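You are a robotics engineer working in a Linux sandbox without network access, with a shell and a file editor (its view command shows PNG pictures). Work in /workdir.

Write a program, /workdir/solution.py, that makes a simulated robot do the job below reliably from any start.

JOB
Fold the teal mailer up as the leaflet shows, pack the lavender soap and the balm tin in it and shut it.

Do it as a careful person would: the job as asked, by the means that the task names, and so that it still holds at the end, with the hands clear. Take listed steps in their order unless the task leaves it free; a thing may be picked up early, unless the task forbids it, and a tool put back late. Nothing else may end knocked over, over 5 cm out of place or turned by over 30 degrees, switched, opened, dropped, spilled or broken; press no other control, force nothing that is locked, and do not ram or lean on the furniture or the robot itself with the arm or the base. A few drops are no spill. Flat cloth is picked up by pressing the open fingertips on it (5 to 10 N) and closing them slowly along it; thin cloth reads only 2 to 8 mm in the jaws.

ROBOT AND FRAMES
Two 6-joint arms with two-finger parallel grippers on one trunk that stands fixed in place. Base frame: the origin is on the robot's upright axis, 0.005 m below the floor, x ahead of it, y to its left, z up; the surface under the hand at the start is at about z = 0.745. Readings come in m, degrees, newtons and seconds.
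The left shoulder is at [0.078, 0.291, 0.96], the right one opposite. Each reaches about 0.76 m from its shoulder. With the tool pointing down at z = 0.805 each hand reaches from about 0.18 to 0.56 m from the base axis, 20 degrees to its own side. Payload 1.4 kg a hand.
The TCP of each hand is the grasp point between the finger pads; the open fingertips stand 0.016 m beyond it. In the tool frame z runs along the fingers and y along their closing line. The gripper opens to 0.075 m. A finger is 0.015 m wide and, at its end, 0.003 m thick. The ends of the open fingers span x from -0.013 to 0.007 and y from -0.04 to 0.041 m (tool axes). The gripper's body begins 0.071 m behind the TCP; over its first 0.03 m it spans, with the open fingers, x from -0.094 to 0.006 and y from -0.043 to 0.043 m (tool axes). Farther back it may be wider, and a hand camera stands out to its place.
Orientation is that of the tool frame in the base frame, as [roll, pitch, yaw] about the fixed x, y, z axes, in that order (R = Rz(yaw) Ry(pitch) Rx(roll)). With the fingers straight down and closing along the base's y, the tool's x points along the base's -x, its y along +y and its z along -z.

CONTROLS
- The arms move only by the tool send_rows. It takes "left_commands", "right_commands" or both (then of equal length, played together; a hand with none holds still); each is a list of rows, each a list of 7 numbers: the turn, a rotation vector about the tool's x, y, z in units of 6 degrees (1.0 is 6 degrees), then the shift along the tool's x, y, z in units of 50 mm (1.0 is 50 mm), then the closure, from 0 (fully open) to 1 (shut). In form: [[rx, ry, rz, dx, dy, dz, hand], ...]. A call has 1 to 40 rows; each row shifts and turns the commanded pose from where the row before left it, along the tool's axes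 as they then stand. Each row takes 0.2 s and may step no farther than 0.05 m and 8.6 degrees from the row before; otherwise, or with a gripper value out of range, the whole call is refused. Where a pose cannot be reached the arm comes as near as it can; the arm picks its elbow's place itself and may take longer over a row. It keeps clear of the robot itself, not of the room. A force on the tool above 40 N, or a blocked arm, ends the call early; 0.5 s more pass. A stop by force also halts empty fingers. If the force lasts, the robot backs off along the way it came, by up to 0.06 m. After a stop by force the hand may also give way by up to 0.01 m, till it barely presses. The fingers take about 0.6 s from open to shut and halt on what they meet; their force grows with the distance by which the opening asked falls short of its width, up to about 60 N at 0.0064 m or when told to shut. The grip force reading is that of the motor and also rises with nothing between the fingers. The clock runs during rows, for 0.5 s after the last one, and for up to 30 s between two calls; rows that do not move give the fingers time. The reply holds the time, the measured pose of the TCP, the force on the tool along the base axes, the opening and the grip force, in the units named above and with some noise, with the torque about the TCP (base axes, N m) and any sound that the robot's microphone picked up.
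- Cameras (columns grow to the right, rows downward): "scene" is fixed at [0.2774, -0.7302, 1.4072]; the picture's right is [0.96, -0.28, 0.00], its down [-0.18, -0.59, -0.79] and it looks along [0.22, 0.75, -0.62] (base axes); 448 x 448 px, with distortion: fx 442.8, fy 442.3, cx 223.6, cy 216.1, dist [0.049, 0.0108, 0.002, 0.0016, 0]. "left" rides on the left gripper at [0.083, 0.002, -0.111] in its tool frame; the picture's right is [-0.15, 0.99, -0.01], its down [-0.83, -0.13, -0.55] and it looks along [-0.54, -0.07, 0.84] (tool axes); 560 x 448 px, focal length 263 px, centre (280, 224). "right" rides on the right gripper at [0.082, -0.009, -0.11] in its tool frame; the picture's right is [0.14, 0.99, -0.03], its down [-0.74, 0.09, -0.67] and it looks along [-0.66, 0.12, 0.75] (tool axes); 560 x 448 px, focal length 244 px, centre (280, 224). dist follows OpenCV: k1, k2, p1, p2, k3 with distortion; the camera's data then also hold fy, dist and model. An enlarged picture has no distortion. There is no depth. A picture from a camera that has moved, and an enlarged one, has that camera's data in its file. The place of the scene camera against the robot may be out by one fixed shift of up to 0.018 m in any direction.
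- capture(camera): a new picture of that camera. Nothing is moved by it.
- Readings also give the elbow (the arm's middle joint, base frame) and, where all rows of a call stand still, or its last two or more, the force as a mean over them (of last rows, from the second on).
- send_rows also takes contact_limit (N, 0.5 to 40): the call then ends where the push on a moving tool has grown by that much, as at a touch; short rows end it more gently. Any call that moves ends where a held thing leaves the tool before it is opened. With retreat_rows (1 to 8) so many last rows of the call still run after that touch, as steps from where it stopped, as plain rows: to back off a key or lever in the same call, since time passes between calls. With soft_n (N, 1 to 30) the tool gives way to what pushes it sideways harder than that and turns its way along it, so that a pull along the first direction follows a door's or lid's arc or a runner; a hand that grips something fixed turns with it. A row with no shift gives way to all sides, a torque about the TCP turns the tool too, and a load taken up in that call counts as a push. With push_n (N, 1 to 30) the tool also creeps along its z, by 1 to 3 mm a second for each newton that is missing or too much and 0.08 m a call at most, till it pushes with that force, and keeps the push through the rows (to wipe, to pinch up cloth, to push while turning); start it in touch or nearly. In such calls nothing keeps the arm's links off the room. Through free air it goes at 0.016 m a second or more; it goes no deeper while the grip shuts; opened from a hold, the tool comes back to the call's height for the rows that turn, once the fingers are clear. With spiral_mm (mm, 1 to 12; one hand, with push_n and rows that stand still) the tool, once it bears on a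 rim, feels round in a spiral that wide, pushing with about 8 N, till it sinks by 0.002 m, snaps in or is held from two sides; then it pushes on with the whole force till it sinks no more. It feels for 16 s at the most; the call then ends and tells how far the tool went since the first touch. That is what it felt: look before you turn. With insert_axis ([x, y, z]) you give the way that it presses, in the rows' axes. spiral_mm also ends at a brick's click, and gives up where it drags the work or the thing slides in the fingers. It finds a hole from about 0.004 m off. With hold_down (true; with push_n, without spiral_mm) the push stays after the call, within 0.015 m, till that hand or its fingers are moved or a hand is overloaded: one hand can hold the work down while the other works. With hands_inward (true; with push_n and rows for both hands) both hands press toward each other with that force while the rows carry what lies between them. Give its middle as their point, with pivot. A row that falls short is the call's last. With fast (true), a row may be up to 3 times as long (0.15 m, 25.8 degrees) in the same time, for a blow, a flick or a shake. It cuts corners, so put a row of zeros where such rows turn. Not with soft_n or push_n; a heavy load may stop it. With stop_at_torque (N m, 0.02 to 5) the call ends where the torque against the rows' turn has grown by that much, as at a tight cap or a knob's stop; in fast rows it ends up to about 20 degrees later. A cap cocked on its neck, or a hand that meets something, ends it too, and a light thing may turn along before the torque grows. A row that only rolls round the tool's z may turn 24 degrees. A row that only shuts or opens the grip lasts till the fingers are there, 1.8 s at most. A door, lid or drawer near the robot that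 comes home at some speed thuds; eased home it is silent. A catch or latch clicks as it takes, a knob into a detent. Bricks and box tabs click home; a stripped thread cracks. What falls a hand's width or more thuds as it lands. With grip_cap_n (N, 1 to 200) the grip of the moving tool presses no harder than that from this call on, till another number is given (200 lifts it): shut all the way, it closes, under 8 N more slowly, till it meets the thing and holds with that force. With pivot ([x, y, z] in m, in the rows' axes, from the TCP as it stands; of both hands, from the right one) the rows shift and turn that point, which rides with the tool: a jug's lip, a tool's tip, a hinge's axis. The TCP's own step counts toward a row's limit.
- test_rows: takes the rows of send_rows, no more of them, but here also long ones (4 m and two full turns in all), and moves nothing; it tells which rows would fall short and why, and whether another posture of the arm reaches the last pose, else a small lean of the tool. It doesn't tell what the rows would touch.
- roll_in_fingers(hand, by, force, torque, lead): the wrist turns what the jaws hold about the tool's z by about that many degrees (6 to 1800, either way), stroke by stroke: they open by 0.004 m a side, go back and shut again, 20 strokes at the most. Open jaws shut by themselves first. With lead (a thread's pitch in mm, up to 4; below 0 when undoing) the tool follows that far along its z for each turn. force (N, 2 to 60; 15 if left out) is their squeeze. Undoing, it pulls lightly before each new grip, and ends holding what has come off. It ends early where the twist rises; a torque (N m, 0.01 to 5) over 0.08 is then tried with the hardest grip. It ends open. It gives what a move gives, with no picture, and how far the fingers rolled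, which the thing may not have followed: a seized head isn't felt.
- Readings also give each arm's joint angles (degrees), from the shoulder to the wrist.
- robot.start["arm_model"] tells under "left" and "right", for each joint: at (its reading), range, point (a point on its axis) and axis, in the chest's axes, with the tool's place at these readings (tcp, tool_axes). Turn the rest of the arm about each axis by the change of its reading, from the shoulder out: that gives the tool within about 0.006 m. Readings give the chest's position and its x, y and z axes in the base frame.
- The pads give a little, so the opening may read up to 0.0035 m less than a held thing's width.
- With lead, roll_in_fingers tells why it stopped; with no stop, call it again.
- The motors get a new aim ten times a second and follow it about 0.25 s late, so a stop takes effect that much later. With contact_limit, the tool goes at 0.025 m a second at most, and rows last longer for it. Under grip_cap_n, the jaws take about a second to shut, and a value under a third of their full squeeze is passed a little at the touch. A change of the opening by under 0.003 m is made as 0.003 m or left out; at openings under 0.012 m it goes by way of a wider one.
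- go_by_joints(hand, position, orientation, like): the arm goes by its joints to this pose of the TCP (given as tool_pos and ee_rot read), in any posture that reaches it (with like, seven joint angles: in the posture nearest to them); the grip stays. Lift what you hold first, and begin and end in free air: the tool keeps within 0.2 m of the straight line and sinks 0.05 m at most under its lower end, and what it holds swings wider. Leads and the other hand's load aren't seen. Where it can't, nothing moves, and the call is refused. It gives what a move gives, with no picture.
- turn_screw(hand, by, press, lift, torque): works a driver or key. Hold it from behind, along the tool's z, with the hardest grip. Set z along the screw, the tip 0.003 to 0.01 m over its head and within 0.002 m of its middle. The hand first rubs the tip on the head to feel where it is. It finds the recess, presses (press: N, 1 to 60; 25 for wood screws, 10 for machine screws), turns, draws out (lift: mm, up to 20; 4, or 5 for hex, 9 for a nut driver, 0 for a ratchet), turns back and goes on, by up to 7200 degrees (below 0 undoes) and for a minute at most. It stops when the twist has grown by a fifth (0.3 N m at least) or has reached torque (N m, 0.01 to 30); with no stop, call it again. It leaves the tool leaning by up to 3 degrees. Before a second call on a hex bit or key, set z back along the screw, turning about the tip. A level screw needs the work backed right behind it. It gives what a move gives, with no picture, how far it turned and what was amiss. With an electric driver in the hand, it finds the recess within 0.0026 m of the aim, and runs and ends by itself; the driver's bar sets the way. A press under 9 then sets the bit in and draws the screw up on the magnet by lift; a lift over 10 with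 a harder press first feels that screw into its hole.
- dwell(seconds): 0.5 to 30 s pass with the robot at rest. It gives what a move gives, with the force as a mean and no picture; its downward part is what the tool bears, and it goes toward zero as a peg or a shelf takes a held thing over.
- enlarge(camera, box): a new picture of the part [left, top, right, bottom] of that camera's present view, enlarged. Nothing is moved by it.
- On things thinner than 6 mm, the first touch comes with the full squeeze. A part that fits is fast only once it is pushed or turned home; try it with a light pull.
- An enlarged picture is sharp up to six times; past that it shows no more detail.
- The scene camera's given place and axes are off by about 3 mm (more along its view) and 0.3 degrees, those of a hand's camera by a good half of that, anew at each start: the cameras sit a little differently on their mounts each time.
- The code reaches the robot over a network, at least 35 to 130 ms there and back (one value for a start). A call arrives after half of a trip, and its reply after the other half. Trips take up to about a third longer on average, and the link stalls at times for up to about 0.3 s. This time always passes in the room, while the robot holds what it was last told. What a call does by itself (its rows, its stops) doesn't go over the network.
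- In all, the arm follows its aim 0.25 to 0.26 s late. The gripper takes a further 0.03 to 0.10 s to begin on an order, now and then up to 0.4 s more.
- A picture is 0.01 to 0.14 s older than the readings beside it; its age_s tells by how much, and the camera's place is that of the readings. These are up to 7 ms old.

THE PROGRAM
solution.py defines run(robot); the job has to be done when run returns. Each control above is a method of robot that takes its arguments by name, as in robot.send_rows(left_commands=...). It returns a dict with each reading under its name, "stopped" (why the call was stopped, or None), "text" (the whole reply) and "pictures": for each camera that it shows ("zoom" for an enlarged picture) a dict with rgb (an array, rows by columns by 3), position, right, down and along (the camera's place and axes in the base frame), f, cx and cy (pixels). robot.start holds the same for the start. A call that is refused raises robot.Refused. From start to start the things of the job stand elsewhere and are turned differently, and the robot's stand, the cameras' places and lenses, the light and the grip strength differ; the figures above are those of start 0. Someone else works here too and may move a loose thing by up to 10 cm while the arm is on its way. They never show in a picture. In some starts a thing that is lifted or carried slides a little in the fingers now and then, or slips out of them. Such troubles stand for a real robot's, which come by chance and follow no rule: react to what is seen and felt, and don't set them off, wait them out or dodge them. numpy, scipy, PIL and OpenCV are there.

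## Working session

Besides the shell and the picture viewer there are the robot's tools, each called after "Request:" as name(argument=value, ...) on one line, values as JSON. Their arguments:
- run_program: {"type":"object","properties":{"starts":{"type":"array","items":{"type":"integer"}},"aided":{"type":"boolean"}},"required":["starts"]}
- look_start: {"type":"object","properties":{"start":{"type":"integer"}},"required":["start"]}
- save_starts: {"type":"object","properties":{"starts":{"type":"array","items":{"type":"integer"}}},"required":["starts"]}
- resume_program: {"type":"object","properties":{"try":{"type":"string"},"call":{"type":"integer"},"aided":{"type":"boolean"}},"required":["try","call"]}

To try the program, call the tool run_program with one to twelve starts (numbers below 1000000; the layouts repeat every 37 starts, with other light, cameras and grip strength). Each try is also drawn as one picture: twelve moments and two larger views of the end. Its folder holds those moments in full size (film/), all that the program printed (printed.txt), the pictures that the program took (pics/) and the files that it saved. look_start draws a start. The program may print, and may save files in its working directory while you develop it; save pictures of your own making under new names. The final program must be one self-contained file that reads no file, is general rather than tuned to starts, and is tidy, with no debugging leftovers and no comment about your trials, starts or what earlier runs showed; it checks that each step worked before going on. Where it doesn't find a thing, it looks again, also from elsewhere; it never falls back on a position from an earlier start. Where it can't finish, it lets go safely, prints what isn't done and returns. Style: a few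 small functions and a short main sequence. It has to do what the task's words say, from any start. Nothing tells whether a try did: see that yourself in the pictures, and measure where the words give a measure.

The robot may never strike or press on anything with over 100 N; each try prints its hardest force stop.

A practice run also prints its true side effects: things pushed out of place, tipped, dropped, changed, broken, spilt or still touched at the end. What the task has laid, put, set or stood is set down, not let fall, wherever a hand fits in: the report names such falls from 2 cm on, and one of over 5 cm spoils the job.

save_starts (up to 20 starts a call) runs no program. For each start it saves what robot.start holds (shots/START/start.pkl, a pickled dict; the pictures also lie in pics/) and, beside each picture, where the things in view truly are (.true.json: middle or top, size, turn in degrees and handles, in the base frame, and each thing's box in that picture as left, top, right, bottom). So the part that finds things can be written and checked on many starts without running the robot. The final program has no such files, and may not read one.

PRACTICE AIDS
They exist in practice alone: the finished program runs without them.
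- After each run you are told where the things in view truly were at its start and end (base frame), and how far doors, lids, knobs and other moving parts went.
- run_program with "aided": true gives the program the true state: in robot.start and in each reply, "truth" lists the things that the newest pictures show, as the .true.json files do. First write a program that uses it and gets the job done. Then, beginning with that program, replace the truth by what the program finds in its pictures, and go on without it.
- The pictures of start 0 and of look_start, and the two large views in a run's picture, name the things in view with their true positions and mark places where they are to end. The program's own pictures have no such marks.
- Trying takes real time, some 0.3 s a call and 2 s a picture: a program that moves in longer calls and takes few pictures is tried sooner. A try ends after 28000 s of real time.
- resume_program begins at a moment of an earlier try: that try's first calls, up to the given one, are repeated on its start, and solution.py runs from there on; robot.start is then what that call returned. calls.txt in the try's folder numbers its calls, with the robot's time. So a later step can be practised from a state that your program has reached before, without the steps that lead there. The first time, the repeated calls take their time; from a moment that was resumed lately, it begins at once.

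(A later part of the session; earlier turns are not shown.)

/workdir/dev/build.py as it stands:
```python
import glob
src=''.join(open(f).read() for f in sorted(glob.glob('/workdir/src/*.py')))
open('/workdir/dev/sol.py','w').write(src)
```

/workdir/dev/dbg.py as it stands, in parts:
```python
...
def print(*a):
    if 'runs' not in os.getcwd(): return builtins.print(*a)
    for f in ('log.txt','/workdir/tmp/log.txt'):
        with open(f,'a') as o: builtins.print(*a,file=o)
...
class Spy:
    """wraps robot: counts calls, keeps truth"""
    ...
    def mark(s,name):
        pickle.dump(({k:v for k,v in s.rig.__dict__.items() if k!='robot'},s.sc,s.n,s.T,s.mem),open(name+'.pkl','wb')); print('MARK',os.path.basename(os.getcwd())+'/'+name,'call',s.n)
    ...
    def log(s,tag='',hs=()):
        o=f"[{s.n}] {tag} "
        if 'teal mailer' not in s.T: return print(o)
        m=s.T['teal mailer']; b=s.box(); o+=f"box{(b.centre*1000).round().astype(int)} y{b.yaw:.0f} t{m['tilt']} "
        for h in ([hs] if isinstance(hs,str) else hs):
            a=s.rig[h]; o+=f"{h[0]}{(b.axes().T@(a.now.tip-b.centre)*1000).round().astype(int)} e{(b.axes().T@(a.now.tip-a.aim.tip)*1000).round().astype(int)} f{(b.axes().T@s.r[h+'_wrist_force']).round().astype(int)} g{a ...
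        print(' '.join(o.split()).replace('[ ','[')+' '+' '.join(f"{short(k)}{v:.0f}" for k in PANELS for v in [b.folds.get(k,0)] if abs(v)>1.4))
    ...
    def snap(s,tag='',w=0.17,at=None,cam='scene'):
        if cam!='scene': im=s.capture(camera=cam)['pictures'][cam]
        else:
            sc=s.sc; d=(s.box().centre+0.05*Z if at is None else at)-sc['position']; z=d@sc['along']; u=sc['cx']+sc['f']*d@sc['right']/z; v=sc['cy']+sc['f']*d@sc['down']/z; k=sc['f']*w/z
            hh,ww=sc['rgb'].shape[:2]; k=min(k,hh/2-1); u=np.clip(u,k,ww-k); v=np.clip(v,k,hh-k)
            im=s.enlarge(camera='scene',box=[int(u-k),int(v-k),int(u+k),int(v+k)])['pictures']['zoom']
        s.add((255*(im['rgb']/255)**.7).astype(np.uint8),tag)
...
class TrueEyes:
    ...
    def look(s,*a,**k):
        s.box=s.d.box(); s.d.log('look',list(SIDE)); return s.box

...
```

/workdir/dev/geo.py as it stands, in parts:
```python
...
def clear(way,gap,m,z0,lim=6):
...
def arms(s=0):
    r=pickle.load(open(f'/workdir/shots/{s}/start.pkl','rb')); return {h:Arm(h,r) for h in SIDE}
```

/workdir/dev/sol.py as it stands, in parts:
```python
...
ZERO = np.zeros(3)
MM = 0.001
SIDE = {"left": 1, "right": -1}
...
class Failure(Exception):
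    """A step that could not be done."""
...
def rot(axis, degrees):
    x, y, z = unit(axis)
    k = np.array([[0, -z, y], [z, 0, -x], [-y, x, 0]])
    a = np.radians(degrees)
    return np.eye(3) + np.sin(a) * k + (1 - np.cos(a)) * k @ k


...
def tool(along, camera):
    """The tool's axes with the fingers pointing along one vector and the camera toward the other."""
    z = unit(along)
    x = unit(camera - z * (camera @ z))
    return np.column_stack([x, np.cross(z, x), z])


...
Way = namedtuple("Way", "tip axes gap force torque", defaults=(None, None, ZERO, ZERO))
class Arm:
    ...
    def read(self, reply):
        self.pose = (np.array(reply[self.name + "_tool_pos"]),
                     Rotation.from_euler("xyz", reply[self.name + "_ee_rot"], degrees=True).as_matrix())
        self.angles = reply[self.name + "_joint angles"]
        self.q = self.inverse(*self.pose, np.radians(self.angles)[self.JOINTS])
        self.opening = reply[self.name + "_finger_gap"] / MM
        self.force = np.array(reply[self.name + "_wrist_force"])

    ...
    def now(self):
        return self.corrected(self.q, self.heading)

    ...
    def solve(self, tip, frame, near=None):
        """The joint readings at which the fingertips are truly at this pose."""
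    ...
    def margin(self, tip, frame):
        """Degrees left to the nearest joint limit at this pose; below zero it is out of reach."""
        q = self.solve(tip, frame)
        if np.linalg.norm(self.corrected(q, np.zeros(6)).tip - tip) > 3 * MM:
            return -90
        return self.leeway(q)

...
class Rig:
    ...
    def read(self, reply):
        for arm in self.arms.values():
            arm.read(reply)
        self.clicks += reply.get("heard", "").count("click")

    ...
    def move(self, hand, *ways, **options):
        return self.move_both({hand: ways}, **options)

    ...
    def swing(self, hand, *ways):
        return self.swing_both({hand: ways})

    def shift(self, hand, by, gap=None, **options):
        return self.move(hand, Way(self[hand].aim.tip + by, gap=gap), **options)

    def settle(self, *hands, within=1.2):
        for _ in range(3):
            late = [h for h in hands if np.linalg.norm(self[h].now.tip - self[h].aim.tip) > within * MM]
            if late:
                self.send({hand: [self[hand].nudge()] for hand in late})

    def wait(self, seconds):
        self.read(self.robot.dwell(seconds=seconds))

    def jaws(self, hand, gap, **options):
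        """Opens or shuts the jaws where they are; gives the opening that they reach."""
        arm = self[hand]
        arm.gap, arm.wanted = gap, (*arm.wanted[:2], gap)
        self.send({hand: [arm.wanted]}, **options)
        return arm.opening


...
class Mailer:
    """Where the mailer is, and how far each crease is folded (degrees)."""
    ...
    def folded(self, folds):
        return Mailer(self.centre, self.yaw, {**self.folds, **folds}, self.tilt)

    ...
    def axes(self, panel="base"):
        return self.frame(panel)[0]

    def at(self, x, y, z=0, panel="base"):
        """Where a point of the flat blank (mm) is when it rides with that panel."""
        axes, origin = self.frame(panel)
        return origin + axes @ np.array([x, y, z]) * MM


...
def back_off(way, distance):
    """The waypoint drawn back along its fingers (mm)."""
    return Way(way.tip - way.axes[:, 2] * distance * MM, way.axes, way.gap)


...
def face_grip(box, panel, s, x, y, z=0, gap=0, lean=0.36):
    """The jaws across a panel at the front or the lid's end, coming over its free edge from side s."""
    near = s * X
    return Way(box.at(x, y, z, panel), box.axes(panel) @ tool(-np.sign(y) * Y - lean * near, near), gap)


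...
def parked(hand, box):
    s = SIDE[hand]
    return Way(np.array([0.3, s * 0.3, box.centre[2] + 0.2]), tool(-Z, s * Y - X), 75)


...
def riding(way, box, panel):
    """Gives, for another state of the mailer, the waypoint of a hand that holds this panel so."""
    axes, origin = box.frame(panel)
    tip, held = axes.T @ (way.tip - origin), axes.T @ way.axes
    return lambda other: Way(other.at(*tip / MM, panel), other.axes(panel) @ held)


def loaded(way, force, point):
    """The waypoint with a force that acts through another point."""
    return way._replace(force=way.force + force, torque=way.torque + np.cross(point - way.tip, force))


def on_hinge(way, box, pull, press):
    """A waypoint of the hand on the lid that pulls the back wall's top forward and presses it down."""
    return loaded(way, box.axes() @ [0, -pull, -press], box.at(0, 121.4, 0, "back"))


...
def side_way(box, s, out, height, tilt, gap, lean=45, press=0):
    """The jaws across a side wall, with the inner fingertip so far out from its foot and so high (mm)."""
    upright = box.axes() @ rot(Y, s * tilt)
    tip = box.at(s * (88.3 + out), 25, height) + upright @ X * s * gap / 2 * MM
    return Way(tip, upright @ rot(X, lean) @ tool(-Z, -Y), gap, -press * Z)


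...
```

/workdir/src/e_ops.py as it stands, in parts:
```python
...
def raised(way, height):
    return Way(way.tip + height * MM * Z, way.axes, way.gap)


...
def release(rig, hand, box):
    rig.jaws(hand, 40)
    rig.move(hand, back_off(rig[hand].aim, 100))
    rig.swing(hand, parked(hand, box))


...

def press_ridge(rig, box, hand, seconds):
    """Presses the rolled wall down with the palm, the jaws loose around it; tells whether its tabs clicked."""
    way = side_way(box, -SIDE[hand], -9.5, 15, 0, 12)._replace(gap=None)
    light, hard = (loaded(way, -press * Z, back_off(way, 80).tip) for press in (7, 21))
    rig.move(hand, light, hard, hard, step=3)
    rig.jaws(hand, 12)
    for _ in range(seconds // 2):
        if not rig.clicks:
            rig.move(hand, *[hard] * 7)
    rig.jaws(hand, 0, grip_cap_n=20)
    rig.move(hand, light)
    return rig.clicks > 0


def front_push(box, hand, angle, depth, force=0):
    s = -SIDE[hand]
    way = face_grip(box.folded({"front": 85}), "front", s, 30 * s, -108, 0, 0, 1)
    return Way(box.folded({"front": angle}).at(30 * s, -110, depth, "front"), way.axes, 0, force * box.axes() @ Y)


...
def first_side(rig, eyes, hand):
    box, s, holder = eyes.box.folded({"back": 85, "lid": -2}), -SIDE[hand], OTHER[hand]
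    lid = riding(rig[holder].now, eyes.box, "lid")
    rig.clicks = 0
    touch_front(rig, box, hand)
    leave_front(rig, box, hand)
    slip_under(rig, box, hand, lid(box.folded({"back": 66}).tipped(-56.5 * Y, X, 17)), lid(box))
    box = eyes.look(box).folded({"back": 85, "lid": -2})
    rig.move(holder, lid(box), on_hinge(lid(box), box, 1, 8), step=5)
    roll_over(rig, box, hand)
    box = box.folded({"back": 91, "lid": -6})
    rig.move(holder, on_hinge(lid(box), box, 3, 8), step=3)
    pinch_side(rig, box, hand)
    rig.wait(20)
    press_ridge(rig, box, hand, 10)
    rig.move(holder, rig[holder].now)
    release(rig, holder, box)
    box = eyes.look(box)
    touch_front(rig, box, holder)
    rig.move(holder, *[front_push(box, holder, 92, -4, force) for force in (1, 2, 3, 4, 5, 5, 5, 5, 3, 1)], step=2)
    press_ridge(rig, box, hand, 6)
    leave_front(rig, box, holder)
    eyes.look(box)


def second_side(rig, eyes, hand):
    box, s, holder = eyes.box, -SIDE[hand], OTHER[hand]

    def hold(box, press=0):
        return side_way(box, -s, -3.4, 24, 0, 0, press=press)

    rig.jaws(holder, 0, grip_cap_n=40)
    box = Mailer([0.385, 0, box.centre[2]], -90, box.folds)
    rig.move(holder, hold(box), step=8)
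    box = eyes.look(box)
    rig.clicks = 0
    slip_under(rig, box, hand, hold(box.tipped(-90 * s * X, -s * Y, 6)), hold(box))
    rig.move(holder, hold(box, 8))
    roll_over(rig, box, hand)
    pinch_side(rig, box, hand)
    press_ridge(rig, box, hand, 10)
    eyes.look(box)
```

```bash
cd /workdir && sed 's/ [fb]e[-+][0-9]*//g' tmp/log.txt
```

```text
[232] start box[376 12 747] y-87 t0 l[-55 64 151] e[2 3 2] f[0 1 5] g2.0 r[85 24 18] e[0 2 2] f[0 -3 4] g8.4 F82 B91 L-7 o+90 t+66 i+114
[233] . box[376 12 747] y-87 t0 l[-56 63 151] e[-1 -1 0] f[0 2 4] g2.0 F82 B91 L-7 o+90 t+66 i+114
[234] . box[376 12 747] y-87 t0 r[85 24 18] e[0 2 2] f[1 -2 4] g8.4 F82 B91 L-7 o+90 t+66 i+114
[235] . box[375 12 747] y-87 t0 r[84 21 14] e[-1 -5 1] f[-1 -4 23] g8.4 F82 B91 L-7 o+90 t+66 i+114
[236] . box[375 12 747] y-86 t0 r[83 20 14] e[-3 -4 1] f[0 -4 23] g12.5 F82 B91 L-7 o+90 t+68 i+108
[237] w box[375 12 747] y-86 t0 r[83 20 14] e[-3 -4 1] f[-1 -3 22] g12.5 F82 B91 L-7 o+90 t+70 i+107
[238] . box[375 12 747] y-86 t0 r[84 20 14] e[-1 -4 1] f[1 -4 24] g8.7 F82 B91 L-7 o+90 t+70 i+110
[239] . box[375 12 747] y-86 t0 r[85 20 13] e[-1 -4 0] f[0 -4 25] g8.4 F82 B91 L-7 o+90 t+70 i+110
[240] . box[375 12 747] y-86 t0 r[83 20 14] e[-2 -4 1] f[-2 -3 24] g11.3 F82 B91 L-7 o+90 t+70 i+109
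[241] w box[375 12 747] y-86 t0 r[83 20 14] e[-2 -4 1] f[0 -2 24] g11.6 F82 B91 L-7 o+90 t+70 i+109
[242] . box[375 12 747] y-86 t0 r[84 21 13] e[-1 -4 0] f[2 -5 25] g8.7 F82 B91 L-7 o+90 t+70 i+110
[243] . box[375 12 747] y-86 t0 r[84 20 13] e[-2 -4 0] f[0 -3 25] g8.7 F82 B91 L-7 o+90 t+70 i+110
[244] . box[375 12 747] y-86 t0 r[83 20 14] e[-3 -4 1] f[-2 -3 24] g11.3 F82 B91 L-7 o+90 t+70 i+109
[245] w box[375 12 747] y-86 t0 r[83 20 14] e[-3 -4 1] f[0 -3 25] g11.6 F82 B91 L-7 o+90 t+70 i+109
[246] . box[375 12 747] y-86 t0 r[83 20 14] e[-2 -4 1] f[1 -4 26] g8.7 F82 B91 L-7 o+90 t+70 i+110
[247] . box[375 12 747] y-86 t0 r[84 20 14] e[-2 -4 1] f[1 -5 25] g8.7 F82 B91 L-7 o+90 t+70 i+110
[248] . box[375 12 747] y-86 t0 r[83 20 13] e[-3 -4 0] f[-1 -3 24] g11.3 F82 B91 L-7 o+90 t+70 i+109
[249] w box[375 12 747] y-86 t0 r[83 20 13] e[-3 -4 0] f[1 -2 24] g11.6 F82 B91 L-7 o+90 t+70 i+109
[250] . box[375 12 747] y-86 t0 r[84 20 14] e[-2 -3 1] f[1 -3 23] g8.7 F82 B91 L-7 o+90 t+70 i+110
[251] . box[375 12 747] y-86 t0 r[85 19 13] e[-1 -5 0] f[1 -3 24] g8.7 F82 B91 L-7 o+90 t+70 i+110
[252] . box[375 12 747] y-86 t0 r[83 20 14] e[-3 -4 1] f[-2 -2 23] g11.3 F82 B91 L-7 o+90 t+70 i+109
[253] w box[374 12 747] y-85 t0 r[83 21 14] e[-3 -4 1] f[-1 -2 22] g11.6 F82 B91 L-7 o+90 t+70 i+109
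[254] . box[374 12 747] y-85 t0 r[84 21 13] e[-2 -4 0] f[1 -3 23] g8.7 F82 B91 L-7 o+90 t+70 i+110
[255] . box[375 12 747] y-86 t0 r[84 19 13] e[-1 -4 0] f[0 -2 24] g8.7 F82 B91 L-7 o+90 t+70 i+110
[256] . box[374 12 747] y-85 t0 r[83 21 13] e[-3 -4 0] f[-2 -2 21] g11.3 F82 B91 L-7 o+90 t+70 i+109
[257] w box[374 12 747] y-85 t0 r[83 21 13] e[-3 -4 0] f[-2 -2 21] g11.6 F82 B91 L-7 o+90 t+70 i+109
[258] . box[374 12 747] y-85 t0 r[84 23 16] e[-2 -1 3] f[-3 -1 16] g11.3 F82 B91 L-7 o+90 t+70 i+109
[259] . box[374 12 747] y-85 t0 r[85 25 17] e[-1 0 4] f[-1 -5 11] g11.6 F82 B91 L-7 o+90 t+70 i+109
MARK 065_start0/a call 259
```

```bash
cd /workdir && cat > solution.py <<'E'
import sys; sys.path.insert(0,'/workdir/dev')
from dbg import *
def run(robot):
    d=Spy(robot,'061_start0/b',fresh=229); rig=d.rig; eyes=TrueEyes(d)
    box=eyes.box; hand='right'
    def L(tag): f=d.box().folds; print(tag,rig[hand].force,rig[hand].opening,d.r['right_finger_force'],[f[k] for k in('front',('outer',1),('top',1),('inner',1))])
    rig.move('left',on_hinge(rig['left'].now,box,2,4))
    way = side_way(box, -SIDE[hand], -9.5, 14, 0, 12)._replace(gap=None)
    W=lambda press: loaded(way, -press * Z, back_off(way, 80).tip)
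    rig.jaws(hand,13); rig.move(hand,W(10),W(16),W(18),W(18),step=3); rig.wait(3); L('loose')
    for g in (9.6,9.1,8.6,8.0):
        rig.move(hand,W(0),W(0)); rig.jaws(hand,13); rig.jaws(hand,g,grip_cap_n=60); L(g)
        rig.move(hand,W(10),W(16),W(20),W(20),step=3); L('press')
        for i in range(3):
            if not rig.clicks: rig.wait(5); L('w')
        if rig.clicks: break
    rig.move(hand,way); d.mark('a')
E
python3 dev/build.py
```

```text
(no output)
```

Request:
resume_program(try="061_start0", call=229, aided=true)

```text
start 0: the program ran to its end; ended at 537 s after 36 calls; force stops 0; side effects: gift lid is still touched; gift flap is still touched; gift right side is still touched; gift right inner is still touched; gift right roll is still touched; picture: runs/066_start0/film.png
truly, at the start (base frame, m): teal mailer middle [0.424, 0.087, 0.747], turned 111.0 degrees; lavender soap middle [0.304, -0.266, 0.756], turned 176.0 degrees; teal mailer inside top [0.421, 0.086, 0.748], turned 111.0 degrees; balm tin middle [0.436, 0.391, 0.754], turned -72.0 degrees; teal mailer right back ear middle [0.304, 0.159, 0.747], turned to 0.0 degrees (shut 90.0, open 0.0); teal mailer right lid wing middle [0.224, 0.119, 0.747], turned to 0.0 degrees (shut 90.0, open 0.0); teal mailer right outer wall middle [0.382, 0.201, 0.747], turned to -0.0 degrees (shut 90.0, open 0.0); teal mailer right wall top middle [0.369, 0.234, 0.747], turned to 0.0 degrees (shut 90.0, open 0.0); teal mailer back wall middle [0.341, 0.056, 0.747], turned to -0.0 degrees (shut 90.0, open 0.0); teal mailer left lid wing middle [0.295, -0.07, 0.747], turned to 0.0 degrees (shut 90.0, open 0.0); teal mailer right inner wall middle [0.357, 0.267, 0.747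], turned to 0.0 degrees (shut 90.0, open 0.0); teal mailer lid middle [0.259, 0.025, 0.747], turned to -0.0 degrees (shut 90.0, open 0.0); teal mailer tuck flap middle [0.181, -0.005, 0.747], turned to -0.0 degrees (shut 90.0, open 0.0); teal mailer left back ear middle [0.381, -0.047, 0.747], turned to 0.0 degrees (shut 90.0, open 0.0); teal mailer right front ear middle [0.468, 0.221, 0.747], turned to -0.0 degrees (shut 90.0, open 0.0); teal mailer front wall middle [0.507, 0.119, 0.747], turned to 0.0 degrees (shut 90.0, open 0.0)
truly, at the end (base frame, m): teal mailer middle [0.375, 0.014, 0.747], turned -87.0 degrees; lavender soap middle [0.475, -0.416, 0.756], turned 143.0 degrees; teal mailer inside top [0.379, 0.014, 0.748], turned -87.0 degrees; balm tin middle [0.436, 0.391, 0.754], turned -72.0 degrees; teal mailer right outer wall middle [0.381, -0.075, 0.78], turned to 89.7 degrees (shut 90.0, open 0.0); teal mailer right inner wall middle [0.38, -0.068, 0.781], turned to 100.1 degrees (shut 90.0, open 0.0); teal mailer right wall top middle [0.381, -0.071, 0.813], turned to 80.2 degrees (shut 90.0, open 0.0); teal mailer right front ear middle [0.348, -0.073, 0.779], turned to 89.5 degrees (shut 90.0, open 0.0); teal mailer left lid wing middle [0.43, 0.118, 0.867], turned to 0.9 degrees (shut 90.0, open 0.0); teal mailer tuck flap middle [0.445, 0.018, 0.95], turned to 0.2 degrees (shut 90.0, open 0.0); teal mailer lid middle [0.437, 0.017, 0.867], turned to -6.7 degrees (shut 90.0, open 0.0); teal mailer back wall middle [0.431, 0.017, 0.78], turned to 90.7 degrees (shut 90.0, open 0.0); teal mailer right lid wing middle [0.443, -0.084, 0.867], turned to 0.0 degrees (shut 90.0, open 0.0); teal mailer front wall middle [0.318, 0.01, 0.779], turned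 to 87.5 degrees (shut 90.0, open 0.0); teal mailer left back ear middle [0.402, 0.109, 0.778], turned to 68.8 degrees (shut 90.0, open 0.0); teal mailer left front ear middle [0.336, 0.104, 0.779], turned to 73.0 degrees (shut 90.0, open 0.0)
truly, parts that move: teal mailer right back ear turns from 90 (shut) to 0 (open) degrees: 0 at the start, 0 to 0 on the way, 0 at the end; teal mailer right lid wing turns from 90 (shut) to 0 (open) degrees: 0 at the start, 0 to 0 on the way, 0 at the end; teal mailer right outer wall turns from 90 (shut) to 0 (open) degrees: -0 at the start, -0 to 90.2 on the way, 89.7 at the end; teal mailer right wall top turns from 90 (shut) to 0 (open) degrees: 0 at the start, 0 to 80.2 on the way, 80.2 at the end; teal mailer back wall turns from 90 (shut) to 0 (open) degrees: -0 at the start, -0 to 91.1 on the way, 90.7 at the end; teal mailer left lid wing turns from 90 (shut) to 0 (open) degrees: 0 at the start, 0 to 0.9 on the way, 0.9 at the end; teal mailer right inner wall turns from 90 (shut) to 0 (open) degrees: 0 at the start, 0 to 114.3 on the way, 100.1 at the end; teal mailer lid turns from 90 (shut) to 0 (open) degrees: -0 at the start, -6.7 to -0 on the way, -6.7 at the end
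```

```bash
cd /workdir && sed 's/ [fb]e[-+][0-9]*//g' tmp/log.txt
```

```text
loose [-2.   0.9 21.8] 12.5 0.1 [82.3, 89.7, 69.6, 106.8]
9.6 [-4.7 -2.9 14.8] 10.1 6.9 [82.3, 90.1, 69.1, 109.4]
press [-4.  -1.7 25.3] 10.1 6.5 [82.3, 90.0, 69.3, 109.3]
w [-3.  -0.8 25.1] 10.1 6.1 [82.4, 89.9, 69.4, 109.3]
w [-3.3  0.4 23.5] 8.399999999999999 60.3 [82.4, 90.0, 68.6, 111.5]
w [-3.   0.  23.7] 8.399999999999999 60.4 [82.4, 90.0, 68.7, 111.4]
   # 244 {'stopped': 'stopped in row 1 (right hand): the held thing left the tool; the commanded pose is now the measured one'}
   # 249 {'stopped': 'stopped in row 1 (right hand): the held thing left the tool; the commanded pose is now the measured one'}
9.1 [-2.3 -0.3  5.6] 9.299999999999999 9.2 [82.2, 90.1, 67.6, 112.4]
press [-1.8  0.2 20.8] 9.0 9.1 [82.3, 90.1, 68.0, 111.9]
w [-1.6  1.6 21.1] 9.0 9.2 [82.4, 90.0, 69.7, 110.3]
w [-0.9  1.6 19.9] 9.0 9.0 [82.5, 90.0, 70.8, 109.3]
w [-1.2  1.  20.3] 9.299999999999999 8.6 [82.6, 89.9, 71.7, 108.4]
8.6 [-2.6 -1.4  6.1] 9.6 6.8 [82.6, 90.2, 71.9, 108.1]
press [-2.9  1.2 21.7] 9.299999999999999 5.6 [82.8, 90.0, 75.9, 104.4]
   # 262 {'heard': 'click, click'}
w [-1.5 -0.1 21.6] 9.299999999999999 6.1 [87.5, 89.7, 80.2, 100.1]
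MARK 066_start0/a call 265
```

```bash
cd /workdir
python3 - <<'E'
p='/workdir/src/e_ops.py'; s=open(p).read()
a=s.index('def press_ridge'); b=s.index('def front_push')
s=s[:a]+'''def press_ridge(rig, box, hand):
    """Presses the rolled wall down with the palm, the jaws guiding it, till its tabs click into their slots."""
    way = side_way(box, -SIDE[hand], -9.5, 14, 0, 12)._replace(gap=None)

    def press(gap, seconds):
        rig.move(hand, way, way, step=3)
        rig.jaws(hand, gap, grip_cap_n=9)
        rig.move(hand, *[loaded(way, -force * Z, back_off(way, 80).tip) for force in (5, 10, 14, 17, 19, 20)])
        for _ in range(seconds // 3):
            rig.wait(3)
            if rig.clicks:
                break

    for _ in range(4):
        press(13, 9)
        if rig.clicks:
            return rig.move(hand, way, raised(way, 10), step=4)
        press(9, 30)
    raise Failure("the tabs of a side wall do not click")


'''+s[b:]
a=s.index('    press_ridge(rig, box, hand, 10)\n    rig.move(holder, rig[holder].now)'); b=s.index('def second_side')
s=s[:a]+'''    press_ridge(rig, box, hand)
    rig.move(holder, rig[holder].now)
    release(rig, holder, box)
    eyes.look(box)


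'''+s[b:]
s=s.replace("press_ridge(rig, box, hand, 10)","press_ridge(rig, box, hand)")
open(p,'w').write(s)
E
python3 dev/build.py; cp -r src bak/src_066
cat > tmp/t.py <<'E'
import sys; sys.path.insert(0,'/workdir/dev')
from geo import *
A=arms(); hand='right'; s=1
F={'front':88,'back':88,'tuck':85}
for k in(1,-1): F.update({(n,k):90 for n in('front ear','back ear','outer','top','inner')})
F['wing',1]=175; F['wing',-1]=92
for yaw,cy in((-70,0),(-90,0),(-90,.05),(-110,0.03),(-125,0.05),(-140,0.05)):
  box=Mailer([0.38,cy,0.747],yaw,F)
  for up,cam in((0,-1),(15,-1),(0,1),(25,1),(45,1)):
    out=[];cl=set()
    for L in(-10,0,20,40,55,66):
        b=box.folded({'lid':L}); along=-s*X*np.cos(np.radians(up))-Y*np.sin(np.radians(up))
        w=Way(b.at(s*50,195,2,'lid'),b.axes('lid')@tool(along,cam*Y)); q=np.degrees(A[hand].solve(w.tip,w.axes))
        out.append(f"{A[hand].margin(w.tip,w.axes):4.0f}({q[3]:.0f},{q[4]:.0f},{q[5]:.0f})"); cl|={c for c in clear(w,7,b,0.7455,1) if 'lid' not in c and 'wing+' not in c}
    print(yaw,cy,up,cam,*out,len(cl) and sorted(cl)[:2])
print(np.degrees(A[hand].limits).T)
E
python3 tmp/t.py
```

```text
-70 0 0 -1  -90(171,7,-168)  -90(165,7,-178)  -82(141,8,-198) -102(130,9,-218) -117(123,9,-233) -128(118,10,-244) 0
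-70 0 15 -1  -25(111,17,-107)    1(85,16,-109)    3(53,14,-113)    0(20,12,-116)    1(-9,10,-116)    4(-35,9,-113) ['F-1:tuck 0', 'F1:tuck -5']
-70 0 0 1  -90(155,7,12)  -90(153,7,2)  -90(155,8,-18)  -65(151,8,-38)  -59(145,8,-53)  -57(143,8,-64) ['F-1:outer+ -2', 'F-1:top+ -2']
-70 0 25 1   -5(91,27,74)   13(74,26,73)   20(42,24,70)   17(9,21,70)   14(-19,18,72)   13(-42,17,75) 0
-70 0 45 1   -5(91,46,84)   18(69,45,84)   33(33,43,83)   33(-4,41,83)   32(-36,40,84)   25(-61,39,85) 0
-90 0 0 -1    6(-75,10,12)    6(-78,10,2)    1(-85,11,-18)  -10(-96,13,-38)  -19(-105,13,-53)  -25(-111,14,-64) 0
-90 0 15 -1   13(13,17,-47)   15(-1,19,-48)   20(-27,24,-54)   25(-56,29,-61)    5(-82,32,-69)  -14(-100,34,-75) ['F-1:tuck -0', 'F-1:tuck 0']
-90 0 0 1  -76(-90,10,192)  -66(-91,10,182)  -46(-93,10,162)  -26(-96,11,142)  -11(-98,11,127)  -12(-99,11,116) ['F-1:outer+ -2', 'F-1:top+ -2']
-90 0 25 1    4(28,25,112)    4(13,26,113)    5(-16,30,111)    9(-47,34,107)   13(-71,36,103)   -1(-88,37,100) 0
-90 0 45 1    9(50,44,108)    8(34,46,109)    7(3,51,109)    9(-32,58,107)   12(-64,62,104)   -2(-89,65,101) 0
-90 0.05 0 -1   13(-73,16,12)   11(-76,17,2)    3(-83,19,-18)   -7(-93,21,-38)  -15(-101,23,-53)  -21(-107,23,-64) 0
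-90 0.05 15 -1   17(-5,21,-31)   20(-15,24,-35)   27(-37,30,-44)   25(-61,37,-55)    4(-83,41,-64)  -12(-98,44,-72) ['F-1:tuck -0', 'F-1:tuck 0']
-90 0.05 0 1  -76(-88,17,192)  -66(-89,17,182)  -46(-91,18,162)  -26(-93,18,142)  -11(-95,18,127)  -10(-96,19,116) ['F-1:outer+ -2', 'F-1:top+ -2']
-90 0.05 25 1  -11(13,26,128)  -10(-1,29,126)   -6(-27,35,122)    1(-53,41,115)    7(-74,44,109)   -2(-88,46,104) 0
-90 0.05 45 1   -0(44,44,117)   -1(29,48,118)   -1(-2,56,117)    3(-35,64,114)    7(-63,71,109)    1(-85,75,104) 0
-110 0.03 0 -1   -2(-88,35,12)   -4(-90,37,2)  -11(-98,42,-18)  -22(-109,47,-38)  -32(-118,51,-53)  -38(-124,53,-64) 0
-110 0.03 15 -1   32(-41,36,-9)   35(-46,41,-16)   24(-59,53,-30)    7(-79,65,-45)  -12(-99,73,-57)  -26(-113,78,-66) ['F-1:tuck -0', 'F-1:tuck 0']
-110 0.03 0 1  -76(-107,37,192)  -66(-107,37,182)  -46(-110,39,162)  -26(-112,40,142)  -27(-114,40,127)  -29(-115,41,116) ['F-1:outer+ -2', 'F-1:top+ -2']
-110 0.03 25 1  -40(-32,37,157)  -36(-40,43,152)  -25(-57,54,141)  -13(-79,64,129)  -11(-97,71,119)  -23(-110,75,111) 0
-110 0.03 45 1  -24(14,49,141)  -24(3,56,141)  -21(-19,71,138)  -15(-46,88,131)   -7(-72,100,123)   -7(-93,107,115) 0
-125 0.05 0 -1  -11(-97,59,12)  -12(-98,63,2)  -17(-104,71,-18)  -25(-112,79,-38)  -32(-118,84,-53)  -37(-123,87,-64) 0
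-125 0.05 15 -1   28(-57,57,3)   24(-58,64,-5)   19(-66,80,-21)    6(-80,95,-38)   -8(-94,105,-52)  -18(-104,110,-63) ['F-1:tuck -0', 'F-1:tuck 0']
-125 0.05 0 1  -76(-118,62,192)  -66(-118,63,182)  -46(-120,65,162)  -35(-121,67,142)  -36(-123,68,127)  -37(-124,69,116) ['F-1:outer+ -2', 'F-1:top+ -2']
-125 0.05 25 1  -60(-58,57,176)  -53(-61,64,169)  -39(-70,80,156)  -24(-85,94,141)  -13(-99,103,128)  -23(-109,108,117) 0
-125 0.05 45 1  -48(-7,61,164)  -46(-12,71,163)  -41(-24,92,157)  -33(-40,114,149)  -23(-57,128,140)  -13(-74,136,129) 0
-140 0.05 0 -1  -19(-105,85,12)  -18(-104,90,2)  -20(-106,100,-18)  -23(-110,108,-38)  -27(-113,113,-53)  -30(-116,115,-64) 0
-140 0.05 15 -1   18(-64,81,10)   17(-63,89,2)   18(-65,107,-14)   12(-74,121,-32)    2(-84,129,-47)   -6(-92,134,-59) ['F-1:tuck -0', 'F-1:tuck 0']
-140 0.05 0 1  -52(-126,90,-168)  -62(-126,91,-178)  -46(-127,94,162)  -41(-127,96,142)  -41(-128,97,127)  -42(-128,97,116) ['F-1:outer+ -2', 'F-1:top+ -2']
-140 0.05 25 1  -73(-70,81,189)  -62(-69,90,-178)  -76(-71,106,-192)  -92(-79,121,-208)  -21(-89,130,137)  -11(-98,136,125) 0
-140 0.05 45 1  -68(-18,77,184)  -62(-18,89,-179)  -67(-18,112,-184)  -73(-22,133,-190)  -80(-28,147,-196)  -89(-36,156,-205) 0
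[[-146.3  -86.3   21.   -86.3    3.7 -116.3]
 [ 171.3  116.3  173.3   86.3  176.3  116.3]]
```

```bash
cd /workdir
cat > solution.py <<'E'
import sys; sys.path.insert(0,'/workdir/dev')
from dbg import *
def run(robot):
    d=Spy(robot,'062_start0/a'); rig=d.rig; eyes=TrueEyes(d); box=eyes.look()
    for h in SIDE: rig.move(h,rig[h].now)
    rig.jaws('left',25); rig.move('left',back_off(rig['left'].aim,110)); rig.swing('left',parked('left',box))
    rig.jaws('right',0,grip_cap_n=30); box=eyes.look()
    rig.move('right',riding(rig['right'].now,box,'base')(Mailer([.38,0,box.centre[2]],-78)),step=8,turn=3)
    rig.jaws('right',25); rig.move('right',back_off(rig['right'].aim,110)); rig.swing('right',parked('right',box))
    box=eyes.look(); d.capture(camera='scene')
    for h,name,x in(('right','lavender soap',32),('left','balm tin',-44)):
        t=d.T[name]; c=np.array(t['centre']); s=-SIDE[h]; print(t)
        c[2]=box.centre[2]+0.004
        opts=[rot(Z,t['yaw']+k)@rot(Y,25)@tool(-Z,X) for k in((0,180) if 'soap' in name else range(0,360,20))]
        R=max(opts,key=lambda R:rig[h].margin(c,R)); w=Way(c,R,75); print(rig[h].margin(c,R))
        rig.swing(h,raised(w,80)); rig.move(h,raised(w,30)); rig.settle(h); rig.move(h,w,step=8); print(rig.jaws(h,0,grip_cap_n=15))
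        rig.shift(h,.1*Z); w=Way(box.at(x,0,7),box.axes()@rot(Y,25*s)@tool(-Z,s*X),0)
        rig.swing(h,raised(w,110)._replace(tip=box.at(s*170,-15,120))); rig.move(h,raised(w,100)._replace(tip=box.at(x,-10,110))); rig.move(h,raised(w,70),raised(w,15),step=12); rig.move(h,w,step=4)
        rig.jaws(h,rig[h].opening+10); rig.move(h,Way(box.at(x,-3,80)),Way(box.at(x,-15,120)),Way(box.at(s*170,-15,120))); rig.swing(h,parked(h,box)); eyes.look(); d.snap()
    d.mark('a')
E

```

```text
(no output)
```

Request:
resume_program(try="062_start0", call=284, aided=true)

```text
start 0: the program ran to its end; ended at 636 s after 67 calls; force stops 0; side effects: lavender soap was let fall 4 cm into its place; picture: runs/067_start0/film.png
truly, at the start (base frame, m): teal mailer middle [0.424, 0.087, 0.747], turned 111.0 degrees; lavender soap middle [0.304, -0.266, 0.756], turned 176.0 degrees; teal mailer inside top [0.421, 0.086, 0.748], turned 111.0 degrees; balm tin middle [0.436, 0.391, 0.754], turned -72.0 degrees; teal mailer right back ear middle [0.304, 0.159, 0.747], turned to 0.0 degrees (shut 90.0, open 0.0); teal mailer right lid wing middle [0.224, 0.119, 0.747], turned to 0.0 degrees (shut 90.0, open 0.0); teal mailer right outer wall middle [0.382, 0.201, 0.747], turned to -0.0 degrees (shut 90.0, open 0.0); teal mailer right wall top middle [0.369, 0.234, 0.747], turned to 0.0 degrees (shut 90.0, open 0.0); teal mailer back wall middle [0.341, 0.056, 0.747], turned to -0.0 degrees (shut 90.0, open 0.0); teal mailer left lid wing middle [0.295, -0.07, 0.747], turned to 0.0 degrees (shut 90.0, open 0.0); teal mailer right inner wall middle [0.357, 0.267, 0.747], turned to 0.0 degrees (shut 90.0, open 0.0); teal mailer lid middle [0.259,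 0.025, 0.747], turned to -0.0 degrees (shut 90.0, open 0.0); teal mailer tuck flap middle [0.181, -0.005, 0.747], turned to -0.0 degrees (shut 90.0, open 0.0); teal mailer left back ear middle [0.381, -0.047, 0.747], turned to 0.0 degrees (shut 90.0, open 0.0); teal mailer right front ear middle [0.468, 0.221, 0.747], turned to -0.0 degrees (shut 90.0, open 0.0); teal mailer front wall middle [0.507, 0.119, 0.747], turned to 0.0 degrees (shut 90.0, open 0.0)
truly, at the end (base frame, m): teal mailer middle [0.377, 0.0, 0.747], turned -78.0 degrees; lavender soap middle [0.487, -0.412, 0.756], turned 139.0 degrees; teal mailer left lid wing middle [0.416, 0.112, 0.867], turned to 0.8 degrees (shut 90.0, open 0.0); teal mailer left wall top middle [0.358, 0.083, 0.812], turned to 89.1 degrees (shut 90.0, open 0.0); teal mailer right wall top middle [0.395, -0.083, 0.812], turned to 84.8 degrees (shut 90.0, open 0.0); teal mailer right lid wing middle [0.459, -0.085, 0.867], turned to 0.0 degrees (shut 90.0, open 0.0); teal mailer left outer wall middle [0.358, 0.087, 0.78], turned to 89.6 degrees (shut 90.0, open 0.0); teal mailer left front ear middle [0.327, 0.077, 0.778], turned to 89.5 degrees (shut 90.0, open 0.0); teal mailer right outer wall middle [0.396, -0.086, 0.78], turned to 89.6 degrees (shut 90.0, open 0.0); teal mailer tuck flap middle [0.445, 0.015, 0.95], turned to -0.1 degrees (shut 90.0, open 0.0); teal mailer lid middle [0.438, 0.014, 0.867], turned to -3.9 degrees (shut 90.0, open 0.0); teal mailer front wall middle [0.321, -0.012, 0.779], turned to 89.4 degrees (shut 90.0, open 0.0); teal mailer back wall middle [0.432, 0.012, 0.78], turned to 88.9 degrees (shut 90.0, open 0.0)
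truly, parts that move: teal mailer right back ear turns from 90 (shut) to 0 (open) degrees: 0 at the start, 0 to 0 on the way, 0 at the end; teal mailer right lid wing turns from 90 (shut) to 0 (open) degrees: 0 at the start, 0 to 0 on the way, 0 at the end; teal mailer right outer wall turns from 90 (shut) to 0 (open) degrees: -0 at the start, -0 to 90.3 on the way, 89.6 at the end; teal mailer right wall top turns from 90 (shut) to 0 (open) degrees: 0 at the start, 0 to 86 on the way, 84.8 at the end; teal mailer back wall turns from 90 (shut) to 0 (open) degrees: -0 at the start, -0 to 89.3 on the way, 88.9 at the end; teal mailer left lid wing turns from 90 (shut) to 0 (open) degrees: 0 at the start, 0 to 0.9 on the way, 0.8 at the end; teal mailer right inner wall turns from 90 (shut) to 0 (open) degrees: 0 at the start, 0 to 0 on the way, 0 at the end; teal mailer lid turns from 90 (shut) to 0 (open) degrees: -0 at the start, -13.2 to -0 on the way, -3.9 at the end
```

```bash
cd /workdir && sed 's/ [fb]e[-+][0-9]*//g' tmp/log.txt
```

```text
[287] look box[372 -8 747] y-88 t0 l[-85 26 14] e[4 -8 -3] f[1 -2 10] g9.0 r[85 23 15] e[0 -2 2] f[0 -2 6] g11.6 F88 B88 L-4 o+90 t+86 i+93 o-90 t-89 i-91
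   # 291 {'left hand out of reach, approached as far as the arm can': "row 4 (row 4: the arm would meet the robot's body; short by 0.006 m and 0.0 degrees)"}
   # 294 {'left hand out of reach, approached as far as the arm can': "row 1 (row 1: the arm would meet the robot's body; short by 0.026 m and 1.0 degrees)"}
   # 297 {'left hand out of reach, approached as far as the arm can': "row 1 (row 1: the arm would meet the robot's body; short by 0.029 m and 1.0 degrees)"}
   # 300 {'left hand out of reach, approached as far as the arm can': "row 1 (row 1: the arm would meet the robot's body; short by 0.029 m and 1.0 degrees)"}
   # 303 {'left hand out of reach, approached as far as the arm can': "row 1 (row 1: the arm would meet the robot's body; short by 0.03 m and 1.0 degrees)"}
   # 306 {'left hand out of reach, approached as far as the arm can': "row 1 (row 1: the arm would meet the robot's body; short by 0.029 m and 1.0 degrees)"}
[311] look box[371 -8 747] y-87 t0 l[-309 -59 199] e[1 -1 -1] f[0 0 -1] g75.1 r[85 23 16] e[0 0 0] f[0 0 0] g8.7 F89 B89 L-4 o+90 t+86 i+93 o-90 t-89 i-90
[315] look box[379 -1 747] y-77 t0 l[-310 -13 199] e[1 -2 -1] f[0 0 0] g75.1 r[275 -137 199] e[1 5 -1] f[0 0 0] g75.1 F89 B89 L-3 o+90 t+85 i+93 o-90 t-89 i-90
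{'name': 'lavender soap', 'centre': [0.475, -0.416, 0.756], 'size': [0.077, 0.049, 0.021], 'yaw': 143.0, 'tilt': 0, 'foot_top_z': [0.745, 0.767]}
64.78301541730745
49.0
   # 324 {'stopped': 'stopped in row 4 (right hand): the held thing left the tool; the commanded pose is now the measured one'}
[334] look box[374 -4 747] y-76 t0 l[-313 -2 200] e[0 -2 0] f[0 0 -1] g75.1 r[270 -142 199] e[0 0 -1] f[0 2 2] g75.1 F89 B89 L-3 o+90 t+85 i+93 o-90 t-89 i-90
{'name': 'balm tin', 'centre': [0.436, 0.391, 0.754], 'size': [0.049, 0.049, 0.018], 'yaw': -72.0, 'tilt': 0, 'foot_top_z': [0.745, 0.763]}
58.302822383050106
47.300000000000004
[350] look box[377 0 747] y-78 t0 l[-306 -9 198] e[3 2 -2] f[0 -1 0] g75.1 r[278 -142 199] e[2 -3 -1] f[0 2 0] g75.1 F89 B89 L-4 o+90 t+85 i+93 o-90 t-89 i-90
MARK 067_start0/a call 351
```

View /workdir/tmp/sheet0.png

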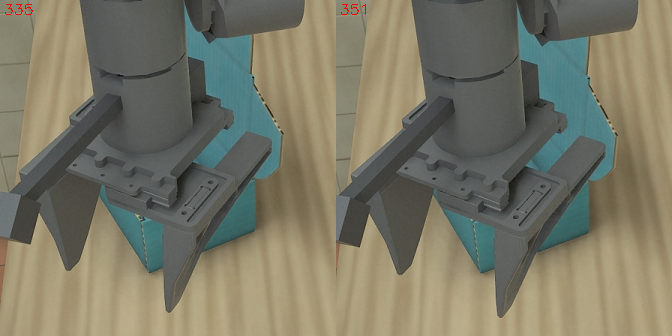

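```bash
cd /workdir && cat > solution.py <<'E'
import sys; sys.path.insert(0,'/workdir/dev')
from dbg import *
def run(robot):
    d=Spy(robot,'067_start0/a'); rig=d.rig; eyes=TrueEyes(d); box=eyes.look(); d.capture(camera='scene')
    for h,name,x in(('right','lavender soap',32),):
        t=d.T[name]; c=np.array(t['centre']); s=-SIDE[h]
        c[2]=box.centre[2]+0.004
        opts=[rot(Z,t['yaw']+k)@rot(Y,25)@tool(-Z,X) for k in((0,180) if 'soap' in name else range(0,360,20))]
        R=max(opts,key=lambda R:rig[h].margin(c,R)); w=Way(c,R,75)
        rig.swing(h,raised(w,80)); rig.move(h,raised(w,30)); rig.settle(h); rig.move(h,w,step=8); print(rig.jaws(h,0,grip_cap_n=20),rig[h].now.tip-c)
        rig.shift(h,.1*Z); w=Way(box.at(x,0,7),box.axes()@rot(Y,25*s)@tool(-Z,s*X),0)
        rig.swing(h,raised(w,110)._replace(tip=box.at(s*170,-15,120))); rig.move(h,raised(w,100)._replace(tip=box.at(x,-10,110))); rig.move(h,raised(w,70),raised(w,15),step=12); rig.move(h,w,step=4); d.snap(); d.log('put',h)
        rig.jaws(h,rig[h].opening+10); rig.move(h,Way(box.at(x,-3,80)),Way(box.at(x,-15,120)),Way(box.at(s*170,-15,120))); rig.swing(h,parked(h,box)); box=eyes.look()
    d.mark('a')
    way=face_grip(box,'lid',-1,-48,212,0,45,0.9); rig.swing('left',back_off(way,110)); rig.move('left',way,step=15); rig.jaws('left',0,grip_cap_n=50)
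    box=eyes.look(); rig.move('left',on_hinge(rig['left'].now,box,0,8)); d.mark('b')
    h='right'; s=1; wing=('wing',s); d.verbose=True; d.chunk=5
    def P(x,v,gap,turn=0,f=0):
        # the front fingertip at x, v before the lid
        R=box.axes('lid')@rot(Y,-s*turn)@tool(-s*X-.6*Y,Y)
        return Way(box.at(s*x,190,v,'lid')-R[:,1]*np.sign(R[:,1]@box.axes('lid')@Z)*gap/2*MM,R,gap,box.axes('lid')@f if np.ndim(f) else ZERO)
    arc=[P(77+46*np.cos(np.radians(a))+4*np.sin(np.radians(a)),46*np.sin(np.radians(a))-4*np.cos(np.radians(a)),0,0,3.3*np.clip(a/15,0,1)*rot(Y,-s*a)@Z) for a in range(-15,136,15)]
    rig.swing(h,back_off(arc[0],60)); rig.move(h,*arc,step=8); d.snap()
    rig.move(h,P(120,36,0)); rig.move(h,P(120,36,42)); rig.settle(h); d.snap()
    rig.move(h,P(80,36,42,0,-1*X),P(50,36,42,0,-2*X),step=8); d.snap(); d.mark('c')
    for g in(34,26,18,10,0): rig.move(h,*[P(50,max(g,6)-3,max(g,6))._replace(gap=g)]*3,grip_cap_n=60)
    d.snap(); d.mark('d')
    rig.move(h,P(50,36,42),P(50,36,42)); rig.move(h,P(120,36,42)); d.snap()
E

```

```text
(no output)
```

Request:
resume_program(try="067_start0", call=351, aided=true)

```text
start 0: the program crashed; ended at 686 s after 33 calls; force stops 0; side effects: gift lid is still touched; gift flap is still touched; picture: runs/068_start0/film.png
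truly, at the start (base frame, m): teal mailer middle [0.424, 0.087, 0.747], turned 111.0 degrees; lavender soap middle [0.304, -0.266, 0.756], turned 176.0 degrees; teal mailer inside top [0.421, 0.086, 0.748], turned 111.0 degrees; balm tin middle [0.436, 0.391, 0.754], turned -72.0 degrees; teal mailer right back ear middle [0.304, 0.159, 0.747], turned to 0.0 degrees (shut 90.0, open 0.0); teal mailer right lid wing middle [0.224, 0.119, 0.747], turned to 0.0 degrees (shut 90.0, open 0.0); teal mailer right outer wall middle [0.382, 0.201, 0.747], turned to -0.0 degrees (shut 90.0, open 0.0); teal mailer right wall top middle [0.369, 0.234, 0.747], turned to 0.0 degrees (shut 90.0, open 0.0); teal mailer back wall middle [0.341, 0.056, 0.747], turned to -0.0 degrees (shut 90.0, open 0.0); teal mailer left lid wing middle [0.295, -0.07, 0.747], turned to 0.0 degrees (shut 90.0, open 0.0); teal mailer right inner wall middle [0.357, 0.267, 0.747], turned to 0.0 degrees (shut 90.0, open 0.0); teal mailer lid middle [0.259, 0.025, 0.747], turned to -0.0 degrees (shut 90.0, open 0.0); teal mailer tuck flap middle [0.181, -0.005, 0.747], turned to -0.0 degrees (shut 90.0, open 0.0); teal mailer left back ear middle [0.381, -0.047, 0.747], turned to 0.0 degrees (shut 90.0, open 0.0); teal mailer right front ear middle [0.468, 0.221, 0.747], turned to -0.0 degrees (shut 90.0, open 0.0); teal mailer front wall middle [0.507, 0.119, 0.747], turned to 0.0 degrees (shut 90.0, open 0.0)
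truly, at the end (base frame, m): teal mailer middle [0.386, 0.004, 0.747], turned -72.0 degrees; lavender soap middle [0.396, -0.028, 0.759], turned -71.0 degrees; teal mailer inside top [0.389, 0.005, 0.748], turned -72.0 degrees; balm tin middle [0.402, 0.054, 0.757], turned 147.0 degrees; teal mailer left lid wing middle [0.412, 0.118, 0.867], turned to 0.8 degrees (shut 90.0, open 0.0); teal mailer tuck flap middle [0.446, 0.023, 0.95], turned to -0.3 degrees (shut 90.0, open 0.0); teal mailer lid middle [0.443, 0.022, 0.867], turned to -1.1 degrees (shut 90.0, open 0.0); teal mailer right lid wing middle [0.474, -0.074, 0.867], turned to 0.0 degrees (shut 90.0, open 0.0); teal mailer left wall top middle [0.36, 0.085, 0.812], turned to 88.8 degrees (shut 90.0, open 0.0); teal mailer right wall top middle [0.412, -0.078, 0.812], turned to 84.7 degrees (shut 90.0, open 0.0); teal mailer right outer wall middle [0.413, -0.081, 0.78], turned to 89.6 degrees (shut 90.0, open 0.0); teal mailer right inner wall middle [0.411, -0.074, 0.781], turned to 94.7 degrees (shut 90.0, open 0.0); teal mailer back wall middle [0.44, 0.021, 0.78], turned to 88.8 degrees (shut 90.0, open 0.0); teal mailer left inner wall middle [0.361, 0.081, 0.78], turned to 90.5 degrees (shut 90.0, open 0.0); teal mailer left outer wall middle [0.359, 0.088, 0.78], turned to 89.6 degrees (shut 90.0, open 0.0); teal mailer left front ear middle [0.329, 0.075, 0.778], turned to 89.5 degrees (shut 90.0, open 0.0)
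truly, parts that move: teal mailer right back ear turns from 90 (shut) to 0 (open) degrees: 0 at the start, 0 to 0 on the way, 0 at the end; teal mailer right lid wing turns from 90 (shut) to 0 (open) degrees: 0 at the start, 0 to 0 on the way, 0 at the end; teal mailer right outer wall turns from 90 (shut) to 0 (open) degrees: -0 at the start, -0 to 89.6 on the way, 89.6 at the end; teal mailer right wall top turns from 90 (shut) to 0 (open) degrees: 0 at the start, 0 to 86 on the way, 84.7 at the end; teal mailer back wall turns from 90 (shut) to 0 (open) degrees: -0 at the start, -0 to 89.4 on the way, 88.8 at the end; teal mailer left lid wing turns from 90 (shut) to 0 (open) degrees: 0 at the start, 0 to 0.9 on the way, 0.8 at the end; teal mailer right inner wall turns from 90 (shut) to 0 (open) degrees: 0 at the start, 0 to 94.7 on the way, 94.7 at the end; teal mailer lid turns from 90 (shut) to 0 (open) degrees: -0 at the start, -13.9 to 0.3 on the way, -1.1 at the end
Traceback (most recent call last):
  File "solution.py", line 23, in run
    rig.swing(h,back_off(arc[0],60)); rig.move(h,*arc,step=8); d.snap()
                                      ~~~~~~~~^^^^^^^^^^^^^^^
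  File "/workdir/dev/sol.py", line 275, in move
    return self.move_both({hand: ways}, **options)
           ~~~~~~~~~~~~~~^^^^^^^^^^^^^^^^^^^^^^^^^
  File "/workdir/dev/sol.py", line 270, in move_both
    raise Failure(f"the {arm.name} hand cannot reach {start.tip + t * shift}")
sol.Failure: the right hand cannot reach [ 0.5 -0.1  0.9]
```

```bash
cd /workdir && sed -E 's/ ([fb]e|o|t|i)[-+][0-9]+//g' tmp/log.txt
```

```text
[355] look box[386 5 747] y-72 t0 l[-310 8 200] e[-2 0 0] f[0 0 -1] g75.1 r[266 -185 198] e[2 -11 -2] f[-1 -2 -2] g75.1 F89 B89 L-2
49.3 [-0.  0. -0.]
   # 366 {'stopped': 'stopped in row 8 (right hand): the arm was blocked (forearm on something outside); the commanded pose is now the measured one'}
[371] put box[387 5 749] y-72 t2 r[31 -1 6] e[-1 0 1] f[1 1 1] g49.3 F89 B89 L-14
[374] look box[385 4 747] y-72 t0 l[-310 8 200] e[-2 -1 0] f[0 0 -1] g75.1 r[263 -173 198] e[-2 0 -2] f[1 2 1] g75.1 F89 B89
MARK 068_start0/a call 374
[377] look box[386 4 747] y-72 t0 l[-49 61 152] e[-1 1 -4] f[-1 0 2] g2.0 r[262 -177 199] e[-1 -2 -1] f[0 2 0] g75.1 F89 B89
MARK 068_start0/b call 379
[380] . box[386 4 747] y-72 t0 r[224 -102 206] e[57 -165 45] f[0 -2 0] g51.0 F89 B89
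[381] . box[386 4 747] y-72 t0 r[202 2 190] e[35 -61 29] f[-1 -2 -1] g18.0 F89 B89
[382] . box[386 4 747] y-72 t0 r[197 99 153] e[31 36 -9] f[-2 -2 1] g0.0 F89 B89
[383] . box[386 4 747] y-72 t0 r[180 98 70] e[13 35 -92] f[0 1 0] g0.0 F89 B89
[384] . box[386 4 747] y-72 t0 r[180 97 69] e[13 35 -93] f[-1 0 0] g0.0 F89 B89
```

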